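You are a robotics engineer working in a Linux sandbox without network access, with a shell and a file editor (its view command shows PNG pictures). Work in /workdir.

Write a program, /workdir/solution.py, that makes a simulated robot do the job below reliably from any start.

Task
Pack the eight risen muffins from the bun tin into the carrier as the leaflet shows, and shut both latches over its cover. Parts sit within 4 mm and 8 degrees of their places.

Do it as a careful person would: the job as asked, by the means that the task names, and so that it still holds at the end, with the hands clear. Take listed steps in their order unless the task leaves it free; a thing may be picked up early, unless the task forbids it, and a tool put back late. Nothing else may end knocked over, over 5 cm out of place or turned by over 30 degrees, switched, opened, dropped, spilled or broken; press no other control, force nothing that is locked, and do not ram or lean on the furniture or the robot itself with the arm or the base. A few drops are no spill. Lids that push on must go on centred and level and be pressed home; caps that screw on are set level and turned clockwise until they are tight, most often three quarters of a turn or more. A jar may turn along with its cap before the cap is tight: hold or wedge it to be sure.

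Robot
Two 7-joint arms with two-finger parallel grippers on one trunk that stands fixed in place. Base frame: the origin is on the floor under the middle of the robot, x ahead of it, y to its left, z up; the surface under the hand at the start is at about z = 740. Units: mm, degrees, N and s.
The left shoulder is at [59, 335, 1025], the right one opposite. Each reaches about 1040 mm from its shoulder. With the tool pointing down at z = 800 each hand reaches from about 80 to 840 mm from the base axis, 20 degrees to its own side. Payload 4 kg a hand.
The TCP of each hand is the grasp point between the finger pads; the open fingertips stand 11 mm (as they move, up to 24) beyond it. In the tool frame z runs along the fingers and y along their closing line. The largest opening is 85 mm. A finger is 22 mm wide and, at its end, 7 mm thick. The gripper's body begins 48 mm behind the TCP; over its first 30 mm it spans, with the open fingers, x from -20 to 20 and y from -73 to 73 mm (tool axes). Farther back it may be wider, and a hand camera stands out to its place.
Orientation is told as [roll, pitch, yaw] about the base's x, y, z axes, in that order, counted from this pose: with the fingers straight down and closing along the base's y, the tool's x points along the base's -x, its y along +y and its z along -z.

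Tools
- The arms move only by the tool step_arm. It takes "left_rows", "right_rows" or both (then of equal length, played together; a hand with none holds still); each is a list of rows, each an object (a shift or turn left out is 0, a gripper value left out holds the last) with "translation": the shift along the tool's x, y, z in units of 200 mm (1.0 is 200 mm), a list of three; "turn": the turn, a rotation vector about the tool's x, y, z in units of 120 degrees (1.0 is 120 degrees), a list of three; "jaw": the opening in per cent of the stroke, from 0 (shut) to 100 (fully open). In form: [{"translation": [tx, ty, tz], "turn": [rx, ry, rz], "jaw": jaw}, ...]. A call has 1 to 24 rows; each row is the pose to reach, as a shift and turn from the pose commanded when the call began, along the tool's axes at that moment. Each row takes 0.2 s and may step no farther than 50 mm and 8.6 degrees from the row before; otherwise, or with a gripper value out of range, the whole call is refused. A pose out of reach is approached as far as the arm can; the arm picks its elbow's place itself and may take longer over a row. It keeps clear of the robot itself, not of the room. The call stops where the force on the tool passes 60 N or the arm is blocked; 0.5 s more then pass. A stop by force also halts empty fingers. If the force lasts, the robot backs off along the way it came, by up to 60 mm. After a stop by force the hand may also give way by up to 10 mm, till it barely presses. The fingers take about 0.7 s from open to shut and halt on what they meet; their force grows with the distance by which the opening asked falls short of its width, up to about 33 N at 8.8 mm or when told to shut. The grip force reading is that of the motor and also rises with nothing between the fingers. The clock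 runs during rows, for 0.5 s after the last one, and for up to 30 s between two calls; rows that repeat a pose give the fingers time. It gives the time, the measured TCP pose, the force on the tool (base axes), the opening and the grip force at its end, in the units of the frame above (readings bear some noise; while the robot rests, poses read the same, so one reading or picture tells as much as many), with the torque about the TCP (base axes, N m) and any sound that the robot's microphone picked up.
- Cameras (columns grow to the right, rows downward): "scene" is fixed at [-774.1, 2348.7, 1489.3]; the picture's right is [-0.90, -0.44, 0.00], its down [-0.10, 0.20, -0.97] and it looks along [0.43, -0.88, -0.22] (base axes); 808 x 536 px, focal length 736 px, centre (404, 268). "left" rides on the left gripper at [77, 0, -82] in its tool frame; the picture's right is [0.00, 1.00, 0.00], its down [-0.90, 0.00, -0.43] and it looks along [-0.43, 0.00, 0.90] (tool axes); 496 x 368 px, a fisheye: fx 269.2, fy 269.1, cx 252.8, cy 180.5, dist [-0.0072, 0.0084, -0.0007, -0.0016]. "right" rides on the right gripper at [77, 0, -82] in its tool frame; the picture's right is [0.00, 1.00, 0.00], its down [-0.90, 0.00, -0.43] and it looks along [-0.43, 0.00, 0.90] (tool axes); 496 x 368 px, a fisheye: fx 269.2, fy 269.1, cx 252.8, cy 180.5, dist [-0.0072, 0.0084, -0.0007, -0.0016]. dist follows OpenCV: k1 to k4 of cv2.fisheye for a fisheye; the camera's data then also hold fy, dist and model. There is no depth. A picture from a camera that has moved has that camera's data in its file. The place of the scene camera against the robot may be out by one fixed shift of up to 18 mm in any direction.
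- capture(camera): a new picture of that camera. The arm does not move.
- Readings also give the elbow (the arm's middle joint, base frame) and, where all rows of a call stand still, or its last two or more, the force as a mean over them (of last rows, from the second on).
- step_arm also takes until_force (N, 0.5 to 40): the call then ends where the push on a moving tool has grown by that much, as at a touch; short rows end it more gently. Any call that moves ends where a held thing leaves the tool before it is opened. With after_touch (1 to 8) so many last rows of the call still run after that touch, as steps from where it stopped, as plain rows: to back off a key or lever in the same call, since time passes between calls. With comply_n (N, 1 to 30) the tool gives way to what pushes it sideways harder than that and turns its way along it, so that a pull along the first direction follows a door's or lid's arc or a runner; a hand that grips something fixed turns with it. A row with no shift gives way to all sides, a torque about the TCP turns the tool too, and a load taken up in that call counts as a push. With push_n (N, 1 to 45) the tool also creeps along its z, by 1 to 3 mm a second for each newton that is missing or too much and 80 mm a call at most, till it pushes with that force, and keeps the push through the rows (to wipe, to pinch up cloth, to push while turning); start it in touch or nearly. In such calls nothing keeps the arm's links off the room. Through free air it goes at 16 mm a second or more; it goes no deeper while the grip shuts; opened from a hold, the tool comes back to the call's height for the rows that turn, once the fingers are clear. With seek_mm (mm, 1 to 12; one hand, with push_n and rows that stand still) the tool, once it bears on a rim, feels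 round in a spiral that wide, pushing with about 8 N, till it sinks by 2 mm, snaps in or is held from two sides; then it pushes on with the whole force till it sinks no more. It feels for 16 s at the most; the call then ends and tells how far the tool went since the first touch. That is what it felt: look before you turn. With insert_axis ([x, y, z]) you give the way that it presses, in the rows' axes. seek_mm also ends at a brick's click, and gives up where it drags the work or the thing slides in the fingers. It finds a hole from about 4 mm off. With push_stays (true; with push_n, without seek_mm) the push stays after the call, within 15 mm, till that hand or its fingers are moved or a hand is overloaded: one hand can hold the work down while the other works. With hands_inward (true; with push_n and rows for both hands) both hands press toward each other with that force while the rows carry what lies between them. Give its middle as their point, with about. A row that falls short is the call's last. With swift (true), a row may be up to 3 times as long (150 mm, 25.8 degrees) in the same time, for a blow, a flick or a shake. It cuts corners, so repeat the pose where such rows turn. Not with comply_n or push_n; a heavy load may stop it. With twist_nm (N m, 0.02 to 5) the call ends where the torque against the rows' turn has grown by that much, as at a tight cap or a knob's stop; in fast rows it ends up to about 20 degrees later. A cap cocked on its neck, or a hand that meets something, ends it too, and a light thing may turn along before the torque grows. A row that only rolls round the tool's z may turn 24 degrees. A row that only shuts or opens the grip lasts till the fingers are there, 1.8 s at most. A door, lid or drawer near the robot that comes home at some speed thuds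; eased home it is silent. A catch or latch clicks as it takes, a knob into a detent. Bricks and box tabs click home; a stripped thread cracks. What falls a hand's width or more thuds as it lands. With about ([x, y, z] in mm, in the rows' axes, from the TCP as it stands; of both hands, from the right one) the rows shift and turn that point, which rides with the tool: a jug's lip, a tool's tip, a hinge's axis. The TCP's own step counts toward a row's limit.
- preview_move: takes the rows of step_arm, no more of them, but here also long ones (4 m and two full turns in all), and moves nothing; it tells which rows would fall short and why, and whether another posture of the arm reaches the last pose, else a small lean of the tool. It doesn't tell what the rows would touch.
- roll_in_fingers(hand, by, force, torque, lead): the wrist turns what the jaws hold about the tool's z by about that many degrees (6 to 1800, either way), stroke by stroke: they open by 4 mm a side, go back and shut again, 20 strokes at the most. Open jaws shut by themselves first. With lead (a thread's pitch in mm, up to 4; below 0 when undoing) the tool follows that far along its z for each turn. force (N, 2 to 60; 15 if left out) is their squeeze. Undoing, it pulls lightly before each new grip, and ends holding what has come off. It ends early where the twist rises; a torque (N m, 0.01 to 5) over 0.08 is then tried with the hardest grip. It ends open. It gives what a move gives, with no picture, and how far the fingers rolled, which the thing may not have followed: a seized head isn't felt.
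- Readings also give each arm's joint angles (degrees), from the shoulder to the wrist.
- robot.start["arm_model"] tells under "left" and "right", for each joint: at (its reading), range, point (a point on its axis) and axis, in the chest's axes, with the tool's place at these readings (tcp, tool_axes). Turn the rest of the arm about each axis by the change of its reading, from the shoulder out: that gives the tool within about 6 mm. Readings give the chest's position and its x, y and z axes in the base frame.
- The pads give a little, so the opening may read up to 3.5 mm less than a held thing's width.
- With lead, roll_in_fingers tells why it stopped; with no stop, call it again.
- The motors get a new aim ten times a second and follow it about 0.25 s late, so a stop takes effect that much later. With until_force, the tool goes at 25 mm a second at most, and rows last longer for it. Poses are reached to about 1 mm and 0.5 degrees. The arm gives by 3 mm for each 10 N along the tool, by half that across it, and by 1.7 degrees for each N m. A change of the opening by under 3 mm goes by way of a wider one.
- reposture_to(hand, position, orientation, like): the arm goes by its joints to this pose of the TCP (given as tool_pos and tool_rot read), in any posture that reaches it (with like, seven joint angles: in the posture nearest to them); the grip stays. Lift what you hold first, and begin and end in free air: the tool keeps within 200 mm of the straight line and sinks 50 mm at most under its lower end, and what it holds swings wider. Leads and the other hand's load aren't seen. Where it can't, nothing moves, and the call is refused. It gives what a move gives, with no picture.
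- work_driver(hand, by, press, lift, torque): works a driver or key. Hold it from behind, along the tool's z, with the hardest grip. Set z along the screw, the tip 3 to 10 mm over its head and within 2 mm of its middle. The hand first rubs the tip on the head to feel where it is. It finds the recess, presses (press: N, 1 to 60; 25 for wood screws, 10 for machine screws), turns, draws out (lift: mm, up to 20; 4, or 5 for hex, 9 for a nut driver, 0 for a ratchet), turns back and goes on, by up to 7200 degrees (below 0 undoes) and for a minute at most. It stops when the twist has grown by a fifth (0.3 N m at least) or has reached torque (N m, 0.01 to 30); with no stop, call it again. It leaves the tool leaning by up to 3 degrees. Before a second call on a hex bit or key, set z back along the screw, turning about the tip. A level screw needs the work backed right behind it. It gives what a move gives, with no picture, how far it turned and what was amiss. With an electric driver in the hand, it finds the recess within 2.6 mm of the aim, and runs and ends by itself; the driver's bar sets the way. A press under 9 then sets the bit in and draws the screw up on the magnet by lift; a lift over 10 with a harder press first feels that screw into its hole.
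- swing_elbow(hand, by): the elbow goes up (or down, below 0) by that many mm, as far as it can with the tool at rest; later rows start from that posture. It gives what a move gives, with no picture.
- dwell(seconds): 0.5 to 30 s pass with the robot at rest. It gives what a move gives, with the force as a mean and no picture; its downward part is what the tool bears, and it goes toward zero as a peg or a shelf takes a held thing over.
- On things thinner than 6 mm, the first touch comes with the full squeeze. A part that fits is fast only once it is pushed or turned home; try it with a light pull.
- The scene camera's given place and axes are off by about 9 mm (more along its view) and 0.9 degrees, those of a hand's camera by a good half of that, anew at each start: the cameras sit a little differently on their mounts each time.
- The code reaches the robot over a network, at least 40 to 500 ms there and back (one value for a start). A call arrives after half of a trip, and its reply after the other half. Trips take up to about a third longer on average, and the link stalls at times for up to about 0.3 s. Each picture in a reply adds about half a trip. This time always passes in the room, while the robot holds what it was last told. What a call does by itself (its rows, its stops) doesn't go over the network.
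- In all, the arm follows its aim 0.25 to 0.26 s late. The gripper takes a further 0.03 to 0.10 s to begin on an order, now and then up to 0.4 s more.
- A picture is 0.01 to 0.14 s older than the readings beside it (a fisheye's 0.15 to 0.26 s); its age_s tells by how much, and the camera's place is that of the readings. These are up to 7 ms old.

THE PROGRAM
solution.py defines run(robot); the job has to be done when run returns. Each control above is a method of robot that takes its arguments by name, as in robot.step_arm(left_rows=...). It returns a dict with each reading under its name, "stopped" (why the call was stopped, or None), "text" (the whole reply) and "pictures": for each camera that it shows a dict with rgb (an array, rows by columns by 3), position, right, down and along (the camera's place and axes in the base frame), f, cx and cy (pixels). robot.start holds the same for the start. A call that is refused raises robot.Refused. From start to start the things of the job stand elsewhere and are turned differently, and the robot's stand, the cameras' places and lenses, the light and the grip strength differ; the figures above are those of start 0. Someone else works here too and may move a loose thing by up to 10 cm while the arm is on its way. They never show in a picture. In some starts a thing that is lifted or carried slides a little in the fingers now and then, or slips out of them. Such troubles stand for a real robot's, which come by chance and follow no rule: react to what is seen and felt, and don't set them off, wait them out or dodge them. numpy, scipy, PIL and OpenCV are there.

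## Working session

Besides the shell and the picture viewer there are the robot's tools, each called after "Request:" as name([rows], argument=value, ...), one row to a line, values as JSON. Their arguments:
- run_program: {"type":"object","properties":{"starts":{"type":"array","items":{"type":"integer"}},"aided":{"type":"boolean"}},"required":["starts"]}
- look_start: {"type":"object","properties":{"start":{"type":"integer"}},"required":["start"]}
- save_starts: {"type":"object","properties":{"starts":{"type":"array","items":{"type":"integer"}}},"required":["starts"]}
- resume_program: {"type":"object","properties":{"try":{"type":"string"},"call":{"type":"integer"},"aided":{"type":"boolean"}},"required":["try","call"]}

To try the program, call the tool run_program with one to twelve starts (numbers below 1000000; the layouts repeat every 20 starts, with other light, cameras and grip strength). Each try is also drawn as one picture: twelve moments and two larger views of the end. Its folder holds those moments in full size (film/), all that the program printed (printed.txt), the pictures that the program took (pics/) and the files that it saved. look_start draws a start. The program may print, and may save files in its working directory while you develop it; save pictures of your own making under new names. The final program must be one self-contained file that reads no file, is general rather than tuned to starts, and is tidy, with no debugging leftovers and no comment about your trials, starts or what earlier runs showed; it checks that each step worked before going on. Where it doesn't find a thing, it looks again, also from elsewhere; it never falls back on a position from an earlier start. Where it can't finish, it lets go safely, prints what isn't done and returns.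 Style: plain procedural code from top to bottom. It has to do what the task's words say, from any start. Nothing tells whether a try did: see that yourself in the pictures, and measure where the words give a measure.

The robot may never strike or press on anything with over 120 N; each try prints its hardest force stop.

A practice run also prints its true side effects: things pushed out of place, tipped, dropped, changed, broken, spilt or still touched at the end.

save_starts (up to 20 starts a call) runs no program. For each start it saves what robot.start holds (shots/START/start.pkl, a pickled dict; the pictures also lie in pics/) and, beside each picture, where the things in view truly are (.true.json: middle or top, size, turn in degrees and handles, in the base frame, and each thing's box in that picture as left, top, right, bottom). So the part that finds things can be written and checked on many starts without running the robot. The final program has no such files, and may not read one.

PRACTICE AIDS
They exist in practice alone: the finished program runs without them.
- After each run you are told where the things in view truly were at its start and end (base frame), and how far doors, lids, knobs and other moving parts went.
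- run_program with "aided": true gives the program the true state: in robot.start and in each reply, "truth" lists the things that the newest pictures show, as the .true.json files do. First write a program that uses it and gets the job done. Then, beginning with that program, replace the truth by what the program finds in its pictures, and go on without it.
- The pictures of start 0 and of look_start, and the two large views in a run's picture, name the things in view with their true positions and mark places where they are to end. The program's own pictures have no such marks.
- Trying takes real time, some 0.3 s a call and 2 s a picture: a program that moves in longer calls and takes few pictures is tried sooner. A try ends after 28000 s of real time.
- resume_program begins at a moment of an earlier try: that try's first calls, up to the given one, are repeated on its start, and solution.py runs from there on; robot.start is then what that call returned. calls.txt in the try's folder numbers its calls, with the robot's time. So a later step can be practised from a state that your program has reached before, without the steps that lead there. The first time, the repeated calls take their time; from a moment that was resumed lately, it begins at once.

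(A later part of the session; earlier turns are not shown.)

View /workdir/v/a.png

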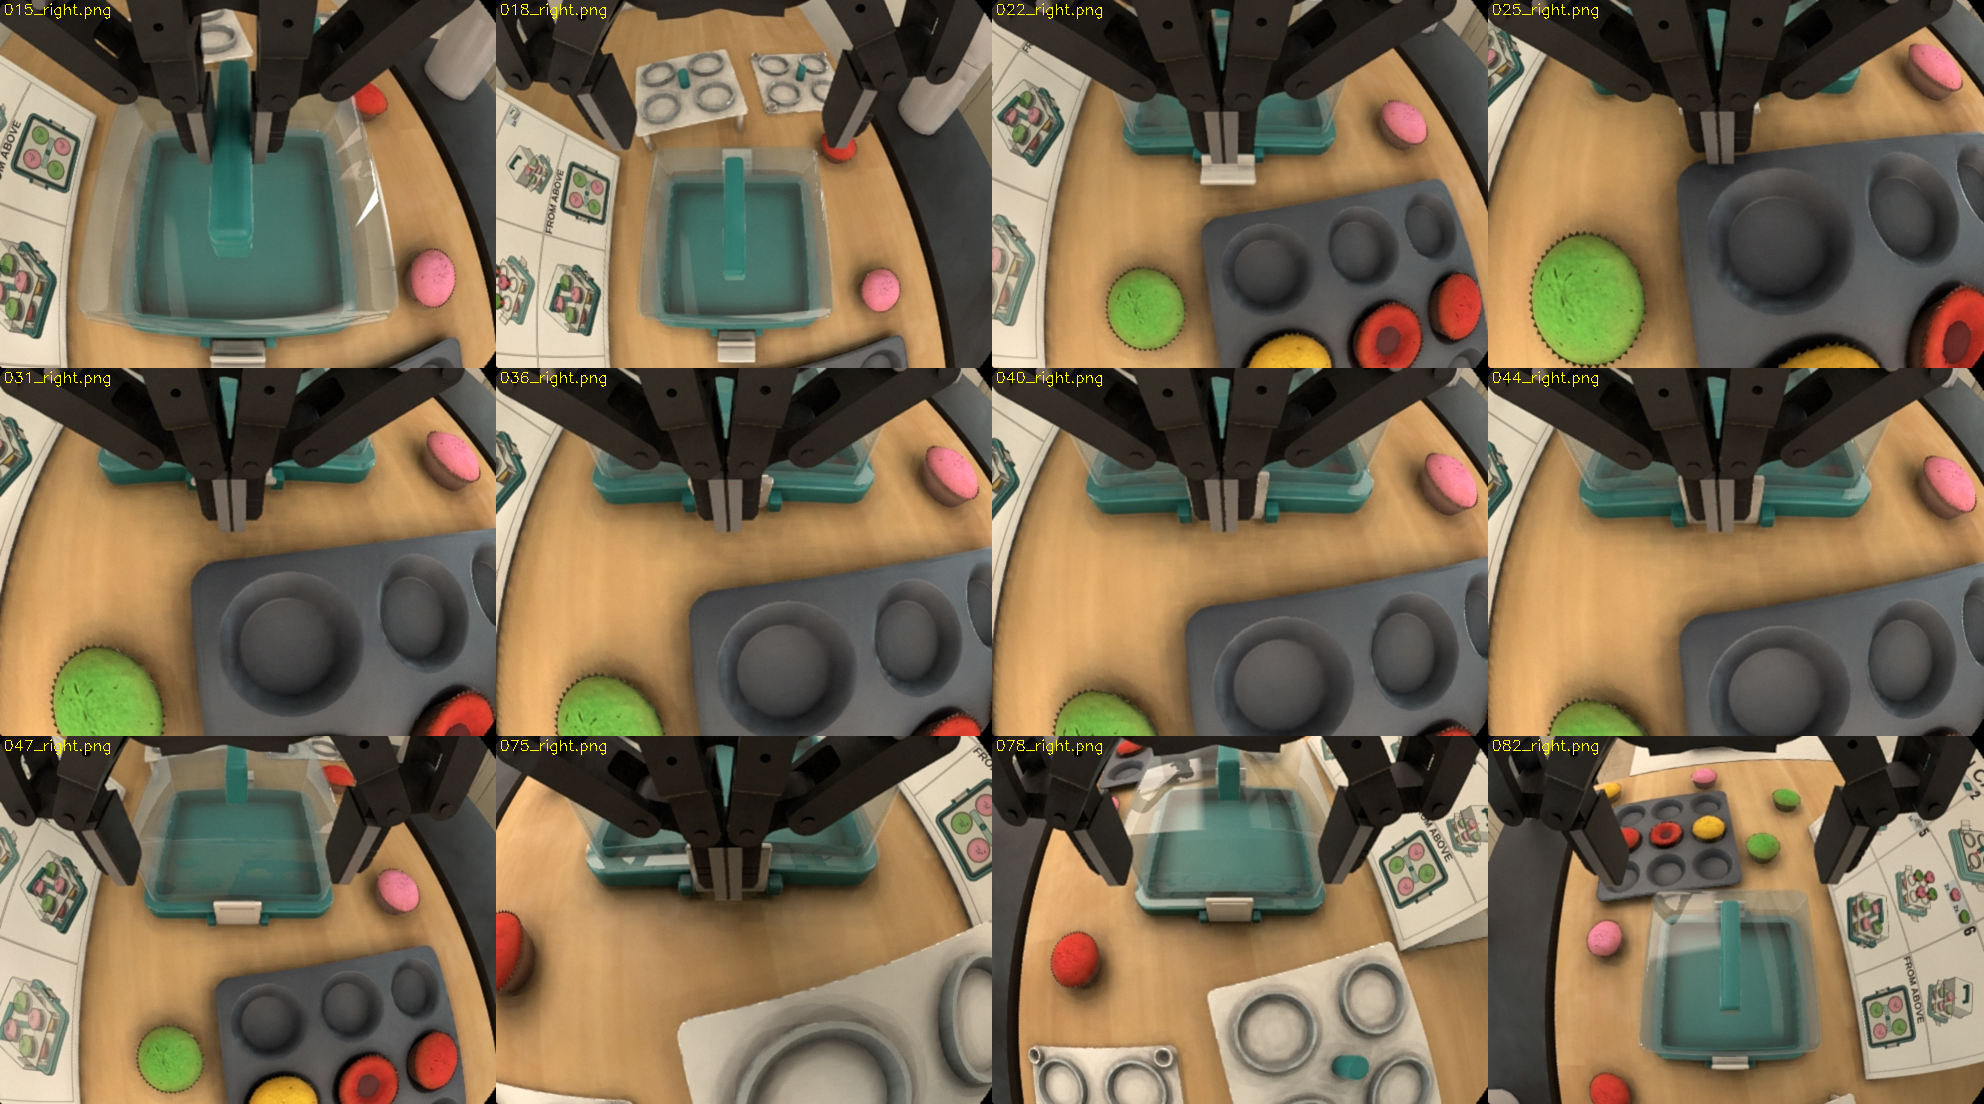

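```bash
cd /workdir && ls -la && cat lib0.py && cat vis0.py
```

```text
total 80
drwxr-xr-x  7 agent agent 4096 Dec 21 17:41 .
drwxr-xr-x 22 root  root  4096 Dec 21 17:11 ..
-rw-r--r--  1 agent agent 1511 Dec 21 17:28 ba.py
-rw-r--r--  1 agent agent 2354 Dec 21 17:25 lib0.py
-rw-r--r--  1 agent agent  809 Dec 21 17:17 mont.py
drwxr-xr-x  2 agent agent 4096 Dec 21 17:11 pics
-rw-r--r--  1 agent agent 2350 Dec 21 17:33 proto.py
-rw-r--r--  1 agent agent 1813 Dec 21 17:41 proto_lib.py
drwxr-xr-x  9 agent agent 4096 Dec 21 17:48 runs
drwxr-xr-x 22 agent agent 4096 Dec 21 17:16 shots
-rw-r--r--  1 agent agent 5309 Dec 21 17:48 solution.py
drwxr-xr-x  3 agent agent 4096 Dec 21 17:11 start0
-rw-r--r--  1 agent agent  662 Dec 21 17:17 summ.py
-rw-r--r--  1 agent agent  962 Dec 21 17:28 t1.py
-rw-r--r--  1 agent agent 2344 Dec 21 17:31 t2.py
-rw-r--r--  1 agent agent 2831 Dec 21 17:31 t3.py
-rw-r--r--  1 agent agent  378 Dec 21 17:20 up.py
drwxr-xr-x  2 agent agent 4096 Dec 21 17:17 v
-rw-r--r--  1 agent agent 3477 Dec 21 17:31 vis0.py
import numpy as np, cv2, json, pickle, time
from scipy.spatial.transform import Rotation as Rot
R0=np.diag([-1.,1,-1])
def rot(roll=0,pitch=0,yaw=0):
    return Rot.from_euler('xyz',[roll,pitch,yaw],degrees=True).as_matrix()@R0
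class S: pass
S.cmd={}; S.shots=[]; S.eul={}
def pose(h): 
    return np.array(S.r[h+'_tool_pos']),rot(*S.r[h+'_tool_rot'])
def sync(h):
    S.cmd[h]=pose(h); e=np.array(S.r[h+'_tool_rot'])
    ref=S.eul[h][2] if h in S.eul else (-130 if h=='right' else 130)
    e[2]+=360*round((ref-e[2])/360); S.eul[h]=e
def init(robot):
    S.robot=robot; S.r=robot.start
    for h in('left','right'): sync(h)
def rep(h,tag=''):
    p,R=pose(h); pc,Rc=S.cmd[h]
    extra=[l for l in S.r['text'].split('\n') if not l.startswith(('left_','right_','chest','time','right joints','left joints'))]
    print(h[0],tag,S.r['time_s'],'at',S.r[h+'_tool_pos'],S.r[h+'_tool_rot'],'err',(p-pc).round(1),'F',S.r[h+'_ft_force'],S.r[h+'_torque'],'gap',S.r[h+'_finger_gap'],S.r[h+'_gripper_force'],'j7',S.r[h+'_joint angles'][6],[e[:90] for e in extra] or '')
def goto(h,p,e=None,jaw=None,step=45,hold=0,**kw):
    p=np.array(p,float); ps=S.cmd[h][0]; es=S.eul[h]; e=es if e is None else np.array(e,float)
    n=max(1,int(np.ceil(max(np.linalg.norm(p-ps)/step,np.abs(e-es).sum()/8))))
    way=[(ps+(p-ps)*i/n,es+(e-es)*i/n) for i in list(range(1,n+1))+[n]*hold]
    while way:
        part,way=way[:24],way[24:]
        p0,Ra=S.cmd[h]; rows=[]
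        for q,f in part:
            r={'translation':list(Ra.T@(q-p0)/200),'turn':list(Rot.from_matrix(Ra.T@rot(*f)).as_rotvec(degrees=True)/120)}
            if jaw is not None: r['jaw']=jaw
            rows.append(r)
        S.r=S.robot.step_arm(**{h+'_rows':rows},**kw)
        S.cmd[h]=(q,rot(*f)); S.eul[h]=f
        rep(h,'goto')
        if S.r['stopped'] or 'out of reach' in S.r['text']: sync(h); print('  RESYNC'); break
    return S.r
def snap(h):
    r=S.robot.capture(camera=h)
    S.shots.append(dict(h=h,pic=r['pictures'][h],pose=pose(h),truth=r.get('truth'),gap=S.r[h+'_finger_gap']))
    pickle.dump(S.shots,open('shots.pkl','wb'))
    return r
def camto(h,target,dist,e,**kw):
    R=rot(*e)
    al=R@np.array([-0.43,0,0.903]); c=np.array(target)-al*dist
    goto(h,c-R@np.array([77,0,-82.]),e,**kw)
def T(name,r=None):
    return [t for t in (r or S.robot.start)['truth'] if name in t['name']]
import numpy as np, cv2, pickle
from scipy.spatial.transform import Rotation as Rot
from scipy.optimize import least_squares
def frame(pic,c):
    R=np.array([pic['right'],pic['down'],pic['along']]); u,_,vt=np.linalg.svd(R); R=u@vt
    return np.array(pic['position'])+R.T@c[:3], Rot.from_rotvec(c[3:6],degrees=True).as_matrix()@R
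def proj(pic,c,P):
    C,R=frame(pic,c); Q=(np.asarray(P,float)-C)@R.T
    r=np.hypot(Q[...,0],Q[...,1])+1e-9; t=np.arctan2(r,Q[...,2]); k=pic['dist']; t2=t*t
    s=t*(1+t2*(k[0]+t2*(k[1]+t2*(k[2]+t2*k[3]))))/r
    return np.stack([pic['cx']+pic['f']*s*Q[...,0],pic['cy']+pic['fy']*s*Q[...,1]],-1)
def rays(pic,c,uv):
    C,R=frame(pic,c); uv=np.asarray(uv,float)
    x=(uv[...,0]-pic['cx'])/pic['f']; y=(uv[...,1]-pic['cy'])/pic['fy']; d=np.hypot(x,y)+1e-9; t=d.copy(); k=pic['dist']
    for _ in range(6):
        t2=t*t; t=d/(1+t2*(k[0]+t2*(k[1]+t2*(k[2]+t2*k[3]))))
    return C,np.stack([np.sin(t)*x/d,np.sin(t)*y/d,np.cos(t)],-1)@R
def onplane(pic,c,uv,z):
    C,D=rays(pic,c,uv); return C+D*((z-C[2])/D[...,2])[...,None]
def ortho(pic,c,ctr,yaw,z,half,res,img=None):
    g=np.arange(-half,half+1e-6,res); u,v=np.meshgrid(g,-g); a=np.radians(yaw)
    P=np.stack([ctr[0]+u*np.cos(a)-v*np.sin(a),ctr[1]+u*np.sin(a)+v*np.cos(a),np.full(u.shape,z,float)],-1)
    m=proj(pic,c,P).astype(np.float32)
    return cv2.remap(pic['rgb'] if img is None else img,m[...,0],m[...,1],cv2.INTER_CUBIC)
def rrect(hx,hy,r,z,n=5):
    o=[]
    for k,(sx,sy) in enumerate([(1,1),(-1,1),(-1,-1),(1,-1)]):
        a=np.radians(90*k+np.linspace(0,90,n)); o.append(np.c_[sx*(hx-r)+r*np.cos(a),sy*(hy-r)+r*np.sin(a),np.full(n,z)])
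    return np.vstack(o)
def circ(r,z,x=0,y=0,n=24):
    a=np.arange(n)*2*np.pi/n; return np.c_[x+r*np.cos(a),y+r*np.sin(a),np.full(n,z)]
def place(V,q):
    return V@Rot.from_euler('z',q[3],degrees=True).as_matrix().T+q[:3]
def silh(C,W,gap=3):
    D=W-C; a=D.mean(0); a/=np.linalg.norm(a); e1=np.cross(a,[0.3,0.9,0.1]); e1/=np.linalg.norm(e1); e2=np.cross(a,e1)
    g=np.c_[D@e1,D@e2]/(D@a)[:,None]
    i=cv2.convexHull((g*1000).astype(np.float32),returnPoints=False).ravel(); j=np.roll(i,-1)
    L=np.linalg.norm(W[i]-W[j],axis=1); cum=np.r_[0,np.cumsum(L)]; s=np.arange(gap/2,cum[-1],gap); k=np.searchsorted(cum,s)-1
    return i[k],j[k],((s-cum[k])/L[k])[:,None]
def measure(pic,c,W,chan,reach,inside):
    i,j,t=silh(frame(pic,c)[0],W); P=W[i]*(1-t)+W[j]*t
    u=proj(pic,c,P); T=proj(pic,c,P+0.01*(W[j]-W[i]))-u; T/=np.linalg.norm(T,axis=1)[:,None]+1e-9
    N=np.c_[T[:,1],-T[:,0]]; N*=np.sign(np.sum(N*(u-proj(pic,c,W.mean(0))),1))[:,None]
    s=np.arange(-reach-3,reach+3.1,0.5); m=(u[:,None]+N[:,None]*s[None,:,None]).astype(np.float32)
    pr=sum(cv2.remap(pic['rgb'].astype(np.float32),m[...,0]+np.float32(k*T[:,:1]),m[...,1]+np.float32(k*T[:,1:]),cv2.INTER_CUBIC) for k in(-1,0,1))/3
    v=pr@np.array(chan,float); g=v[:,:-2]-v[:,2:]; g=cv2.GaussianBlur(g,(5,1),1.0)
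    ok=inside(pr[:,:-10])&~inside(pr[:,10:]); sc=np.where(ok,g[:,4:-4],-1)
    k=sc.argmax(1)+4; r=np.arange(len(k)); a,b,d=g[r,k-1],g[r,k],g[r,k+1]
    off=s[k+1]+0.25*(a-d)/np.minimum(a-2*b+d,-1e-6)
    e=u+N*off[:,None]
    fing=(e[:,1]>212)&((e[:,0]<180)|(e[:,0]>345))
    good=(sc.max(1)>3)&(b>=a)&(b>=d)&(e[:,0]>6)&(e[:,0]<490)&(e[:,1]>6)&(e[:,1]<340)&~fing
    return i[good],j[good],t[good],e[good],N[good]
teal=lambda p:(p[...,1]>1.25*p[...,0])&(p[...,2]>1.1*p[...,0])
white=lambda p:(p[...,2]>0.68*p[...,0])&(p[...,1]<1.1*p[...,0])&(p[...,0]>60)
```

```bash
cd /workdir && cat proto.py && cat t3.py && cat summ.py && cat mont.py && cat up.py
```

```text
SH=np.array([59,-335,1025.])
def tip(g): return np.interp(g,[0,13,34,53,59,85],[23.9,24.3,23.1,20.3,19.2,10.9])
def az(p): return np.degrees(np.arctan2(p[1]-SH[1],p[0]-SH[0]))
def wd(p,e): return np.linalg.norm(np.array(p)-309.5*rot(*e)[:,2]-SH)
h='right'
def trim(p,e=None):
    for _ in range(3):
        d=np.array(p)-pose(h)[0]
        if np.abs(d).max()<0.6: break
        goto(h,S.cmd[h][0]+d)
def down(dz,F=3,step=1.0): return goto(h,S.cmd[h][0]-[0,0,dz],step=step,until_force=F)
def up(dz,**k): return goto(h,S.cmd[h][0]+[0,0,dz],**k)
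def jaw(mm): return goto(h,S.cmd[h][0],jaw=mm/85*100,hold=3)
def deck(p,a,z0,B,z1,pitch):
    yaw=az(p)-60; e=(0,pitch,yaw)
    goto(h,[*p,900],e,jaw=100,hold=1); snap(h)
    goto(h,[*p,z0+40],jaw=55); trim([*p,z0+40]); down(40,5,5); jaw(0); snap(h)
    up(30); snap(h)
    goto(h,[*p,z1+70]); e=(0,pitch,yaw+(B[2]-a+45)%90-45)
    goto(h,[*B[:2],z1+70],e,hold=1); snap(h)
    goto(h,[*B[:2],z1+28],hold=1); trim([*B[:2],z1+28]); snap(h)
    down(16,3,2); trim([*B[:2],z1+12]); down(22); snap(h); jaw(45); up(110,jaw=100,hold=1); snap(h)
def muffin(m,ring,zd):
    p=np.array(m['centre'][:2]); z=m['foot_top_z'][0]
    yaw=az(p)-180; pitch=0
    while wd([*p,z+40],(0,pitch,yaw))>705: pitch+=2
    while wd([*p,z+40],(0,pitch,yaw))<258: pitch-=2
    if z>741: yaw=45+90*round((yaw-45)/90)
    e=(0,pitch,yaw); zt=rot(*e)[:,2]
    rim=np.array([*p,z+22]); g=rim-zt*14
    print('MUFFIN',m['name'],p,e)
    goto(h,g+[0,0,90],e,jaw=100,hold=1); snap(h)
    goto(h,g+[0,0,25],jaw=80); trim(g+[0,0,25]); down(25,5,5); jaw(49); snap(h)
    up(max(60,zd-z+45))
    t=np.array([*ring,zd+22]); yaw=az(ring)-180; e=(0,pitch,yaw); g=t-rot(*e)[:,2]*14
    goto(h,g+[0,0,45],e,hold=1); snap(h)
    goto(h,g+[0,0,12]); trim(g+[0,0,12]); down(20,2); jaw(66); up(100); jaw(85); snap(h)
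def run(robot):
    init(robot)
    goto('left',[280,560,1060],[0,0,90]); 
    B=(439.6,-151.2,80.9)
    deck((280.9,-430),-0.85,778,B,781,10)
    a=np.radians(B[2]); u=np.array([np.cos(a),np.sin(a)]); v=np.array([-u[1],u[0]])
    ring=lambda i,j:np.array(B[:2])+40*i*u+40*j*v
    for m,r in zip(T('yellow muffin')+T('red muffin'),[(-1,1),(1,-1),(1,1),(-1,-1)]): muffin(m,ring(*r),746)
    deck((479.5,-391.7),4.33,824,B,830,0)
    for m,r in zip(T('pink muffin')+T('green muffin'),[(-1,1),(1,-1),(1,1),(-1,-1)]): muffin(m,ring(*r),796)
from vis0 import *
from mont import mont
sh=pickle.load(open('runs/005_start0/shots.pkl','rb'))
G=dict(c0=-3,c1=4.8,c2=3.4,c3=.3,c4=.3,c5=-.22,fx=280,fy=-431,fa=-1,lx=479,ly=-392,la=4,bx=439,by=-152,ba=81,hx=421,hy=-671,ha=131,
 sR=0,sB=0,dx=0,dy=0,k1=0,asp=0,fh=78,fz=3,lh=78,lz=50,lt=2.5,kr=8,fk=32,lk=78,bh=95,br=14,bz=10,wh=84,wz=23,hl=50,hw=7,hz=122,ht=10)
def models(g):
    f=[g['fx'],g['fy'],740,g['fa']];l=[g['lx'],g['ly'],740,g['la']];b=[g['bx'],g['by'],740,g['ba']];h=[g['hx'],g['hy'],740,g['ha']]
    return dict(flat=(place(np.vstack([rrect(g['fh'],g['fh'],6,z) for z in(0,g['fz'])]),f),[0,0,1],white,range(0,8)),
     leg=(place(np.vstack([rrect(g['lh'],g['lh'],6,z) for z in(g['lz']-g['lt'],g['lz'])]),l),[0,0,1],white,[4,5,6,7,8,13,14,16,17]),
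     fk=(place(np.vstack([circ(g['kr'],z) for z in(g['fz'],g['fk'])]),f),[-1,0,0],teal,[0,1,2,3,5,6,7,16,17]),
     lk=(place(np.vstack([circ(g['kr'],z) for z in(g['lz'],g['lk'])]),l),[-1,0,0],teal,[4,5,6,7,8,13,14,17]),
     base=(place(np.vstack([rrect(g['bh'],g['bh'],g['br'],z) for z in(0,g['bz'])]+[rrect(g['wh'],g['wh'],5,g['wz'])]),b),[-1,0,0],teal,[4,6,7,8,9,10,11,12,13,14]),
     hand=(place(np.vstack([rrect(g['hl'],g['hw'],1,z) for z in(g['hz']-g['ht'],g['hz'])]),h),[-1,0,0],teal,[15,16,17]))
def lens(p,g,n):
    s=1+0.01*(g['sB'] if n in('flat','leg') else g['sR'])
    return dict(p,f=p['f']*s,fy=p['fy']*s*(1+0.01*g['asp']),cx=p['cx']+g['dx'],cy=p['cy']+g['dy'],dist=p['dist']+[0.01*g['k1'],0,0,0])
keys=[k for k in G if k not in('wz',)]
for reach in[7,5,3,2,2]:
    c=np.array([G['c%d'%k] for k in range(6)]); obs=[]
    for n,(W,ch,ins,views) in models(G).items():
        for v in views: obs.append((n,v,measure(lens(sh[v]['pic'],G,n),c,W,ch,reach,ins)))
    def f(x):
        g=dict(G,**dict(zip(keys,x))); c=np.array([g['c%d'%k] for k in range(6)]); M=models(g)
        return np.concatenate([np.sum((proj(lens(sh[v]['pic'],g,n),c,M[n][0][i]*(1-t)+M[n][0][j]*t)-e)*N,1) for n,v,(i,j,t,e,N) in obs]+[(x-x0)*0.01])
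    x0=np.array([G[k] for k in keys],float)
    r=least_squares(f,x0,loss='cauchy',f_scale=reach/6,max_nfev=12); G.update(zip(keys,r.x))
    print(np.median(np.abs(r.fun)),len(r.fun))
print({k:round(float(v),2) for k,v in G.items()})
ims={};k=0
for n,v,(i,j,t,e,N) in obs:
    res=r.fun[k:k+len(i)];k+=len(i)
    im=ims.setdefault(v,cv2.convertScaleAbs(sh[v]['pic']['rgb'][...,::-1].copy(),alpha=1.4))
    for p,q in zip(e,res): cv2.circle(im,tuple(np.round(p).astype(int)),1,(0,255,0) if abs(q)<0.5 else (0,0,255) if q>0 else (255,0,0),-1)
mont([ims[k] for k in (1,5,7,8,9,10,12,13,14,15,16,17)],4,'v/a.png')

k=0
for n,v,(i,j,t,e,N) in obs:
    res=r.fun[k:k+len(i)];k+=len(i)
    if len(i)>80:
        w=np.abs(res)<1.5; A=np.c_[N,np.ones(len(N))][w]; print(n,v,np.linalg.lstsq(A,res[w])[0].round(2),np.median(np.abs(res)).round(2))
import json,pickle,sys
for s in range(20):
    T={}
    for c in ['scene','left','right']:
        for t in json.load(open(f'shots/{s}/pics/000_{c}.true.json'))['things']:
            T[(t['name'],tuple(t['centre']))]=t
    d=pickle.load(open(f'shots/{s}/start.pkl','rb'))
    print('==',s,d['left_tool_pos'],d['left_tool_rot'],d['right_tool_pos'],d['right_tool_rot'],d['chest position'],d['pictures']['scene']['position'])
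    for k in sorted(T):
        t=T[k]
        print('  ',t['name'],t['centre'],t.get('size',''),t.get('yaw',''),t.get('foot_top_z',''),{a:b for a,b in t.items() if a not in('name','centre','size','yaw','foot_top_z','box','tilt')} or '')
import sys,cv2,numpy as np
def mont(files,cols,out,scale=1,labels=None):
    ims=[cv2.imread(f) if isinstance(f,str) else f for f in files]
    ims=[cv2.resize(i,None,fx=scale,fy=scale,interpolation=cv2.INTER_CUBIC if scale>1 else cv2.INTER_AREA) for i in ims]
    h=max(i.shape[0] for i in ims);w=max(i.shape[1] for i in ims)
    rows=(len(ims)+cols-1)//cols
    M=np.zeros((rows*h,cols*w,3),np.uint8)
    for k,i in enumerate(ims):
        if i.ndim==2: i=cv2.cvtColor(i,cv2.COLOR_GRAY2BGR)
        i=i.copy()
        if labels: cv2.putText(i,str(labels[k]),(3,14),0,0.5,(0,255,255),1)
        M[k//cols*h:k//cols*h+i.shape[0],k%cols*w:k%cols*w+i.shape[1]]=i
    cv2.imwrite(out,M)
if __name__=='__main__':
    f=sys.argv[4:]
    mont(f,int(sys.argv[2]),sys.argv[1],float(sys.argv[3]),[x[-28:] for x in f])
import sys,cv2,numpy as np
from mont import mont
out,cols,sc,rot=sys.argv[1],int(sys.argv[2]),float(sys.argv[3]),int(sys.argv[4])
ims=[cv2.imread(f) for f in sys.argv[5:]]
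ims=[np.clip(i*(235/np.percentile(i,99.5)),0,255).astype(np.uint8) for i in ims]
if rot: ims=[np.ascontiguousarray(i[::-1,::-1]) for i in ims]
mont(ims,cols,out,sc,[f.split('/')[-1] for f in sys.argv[5:]])
```

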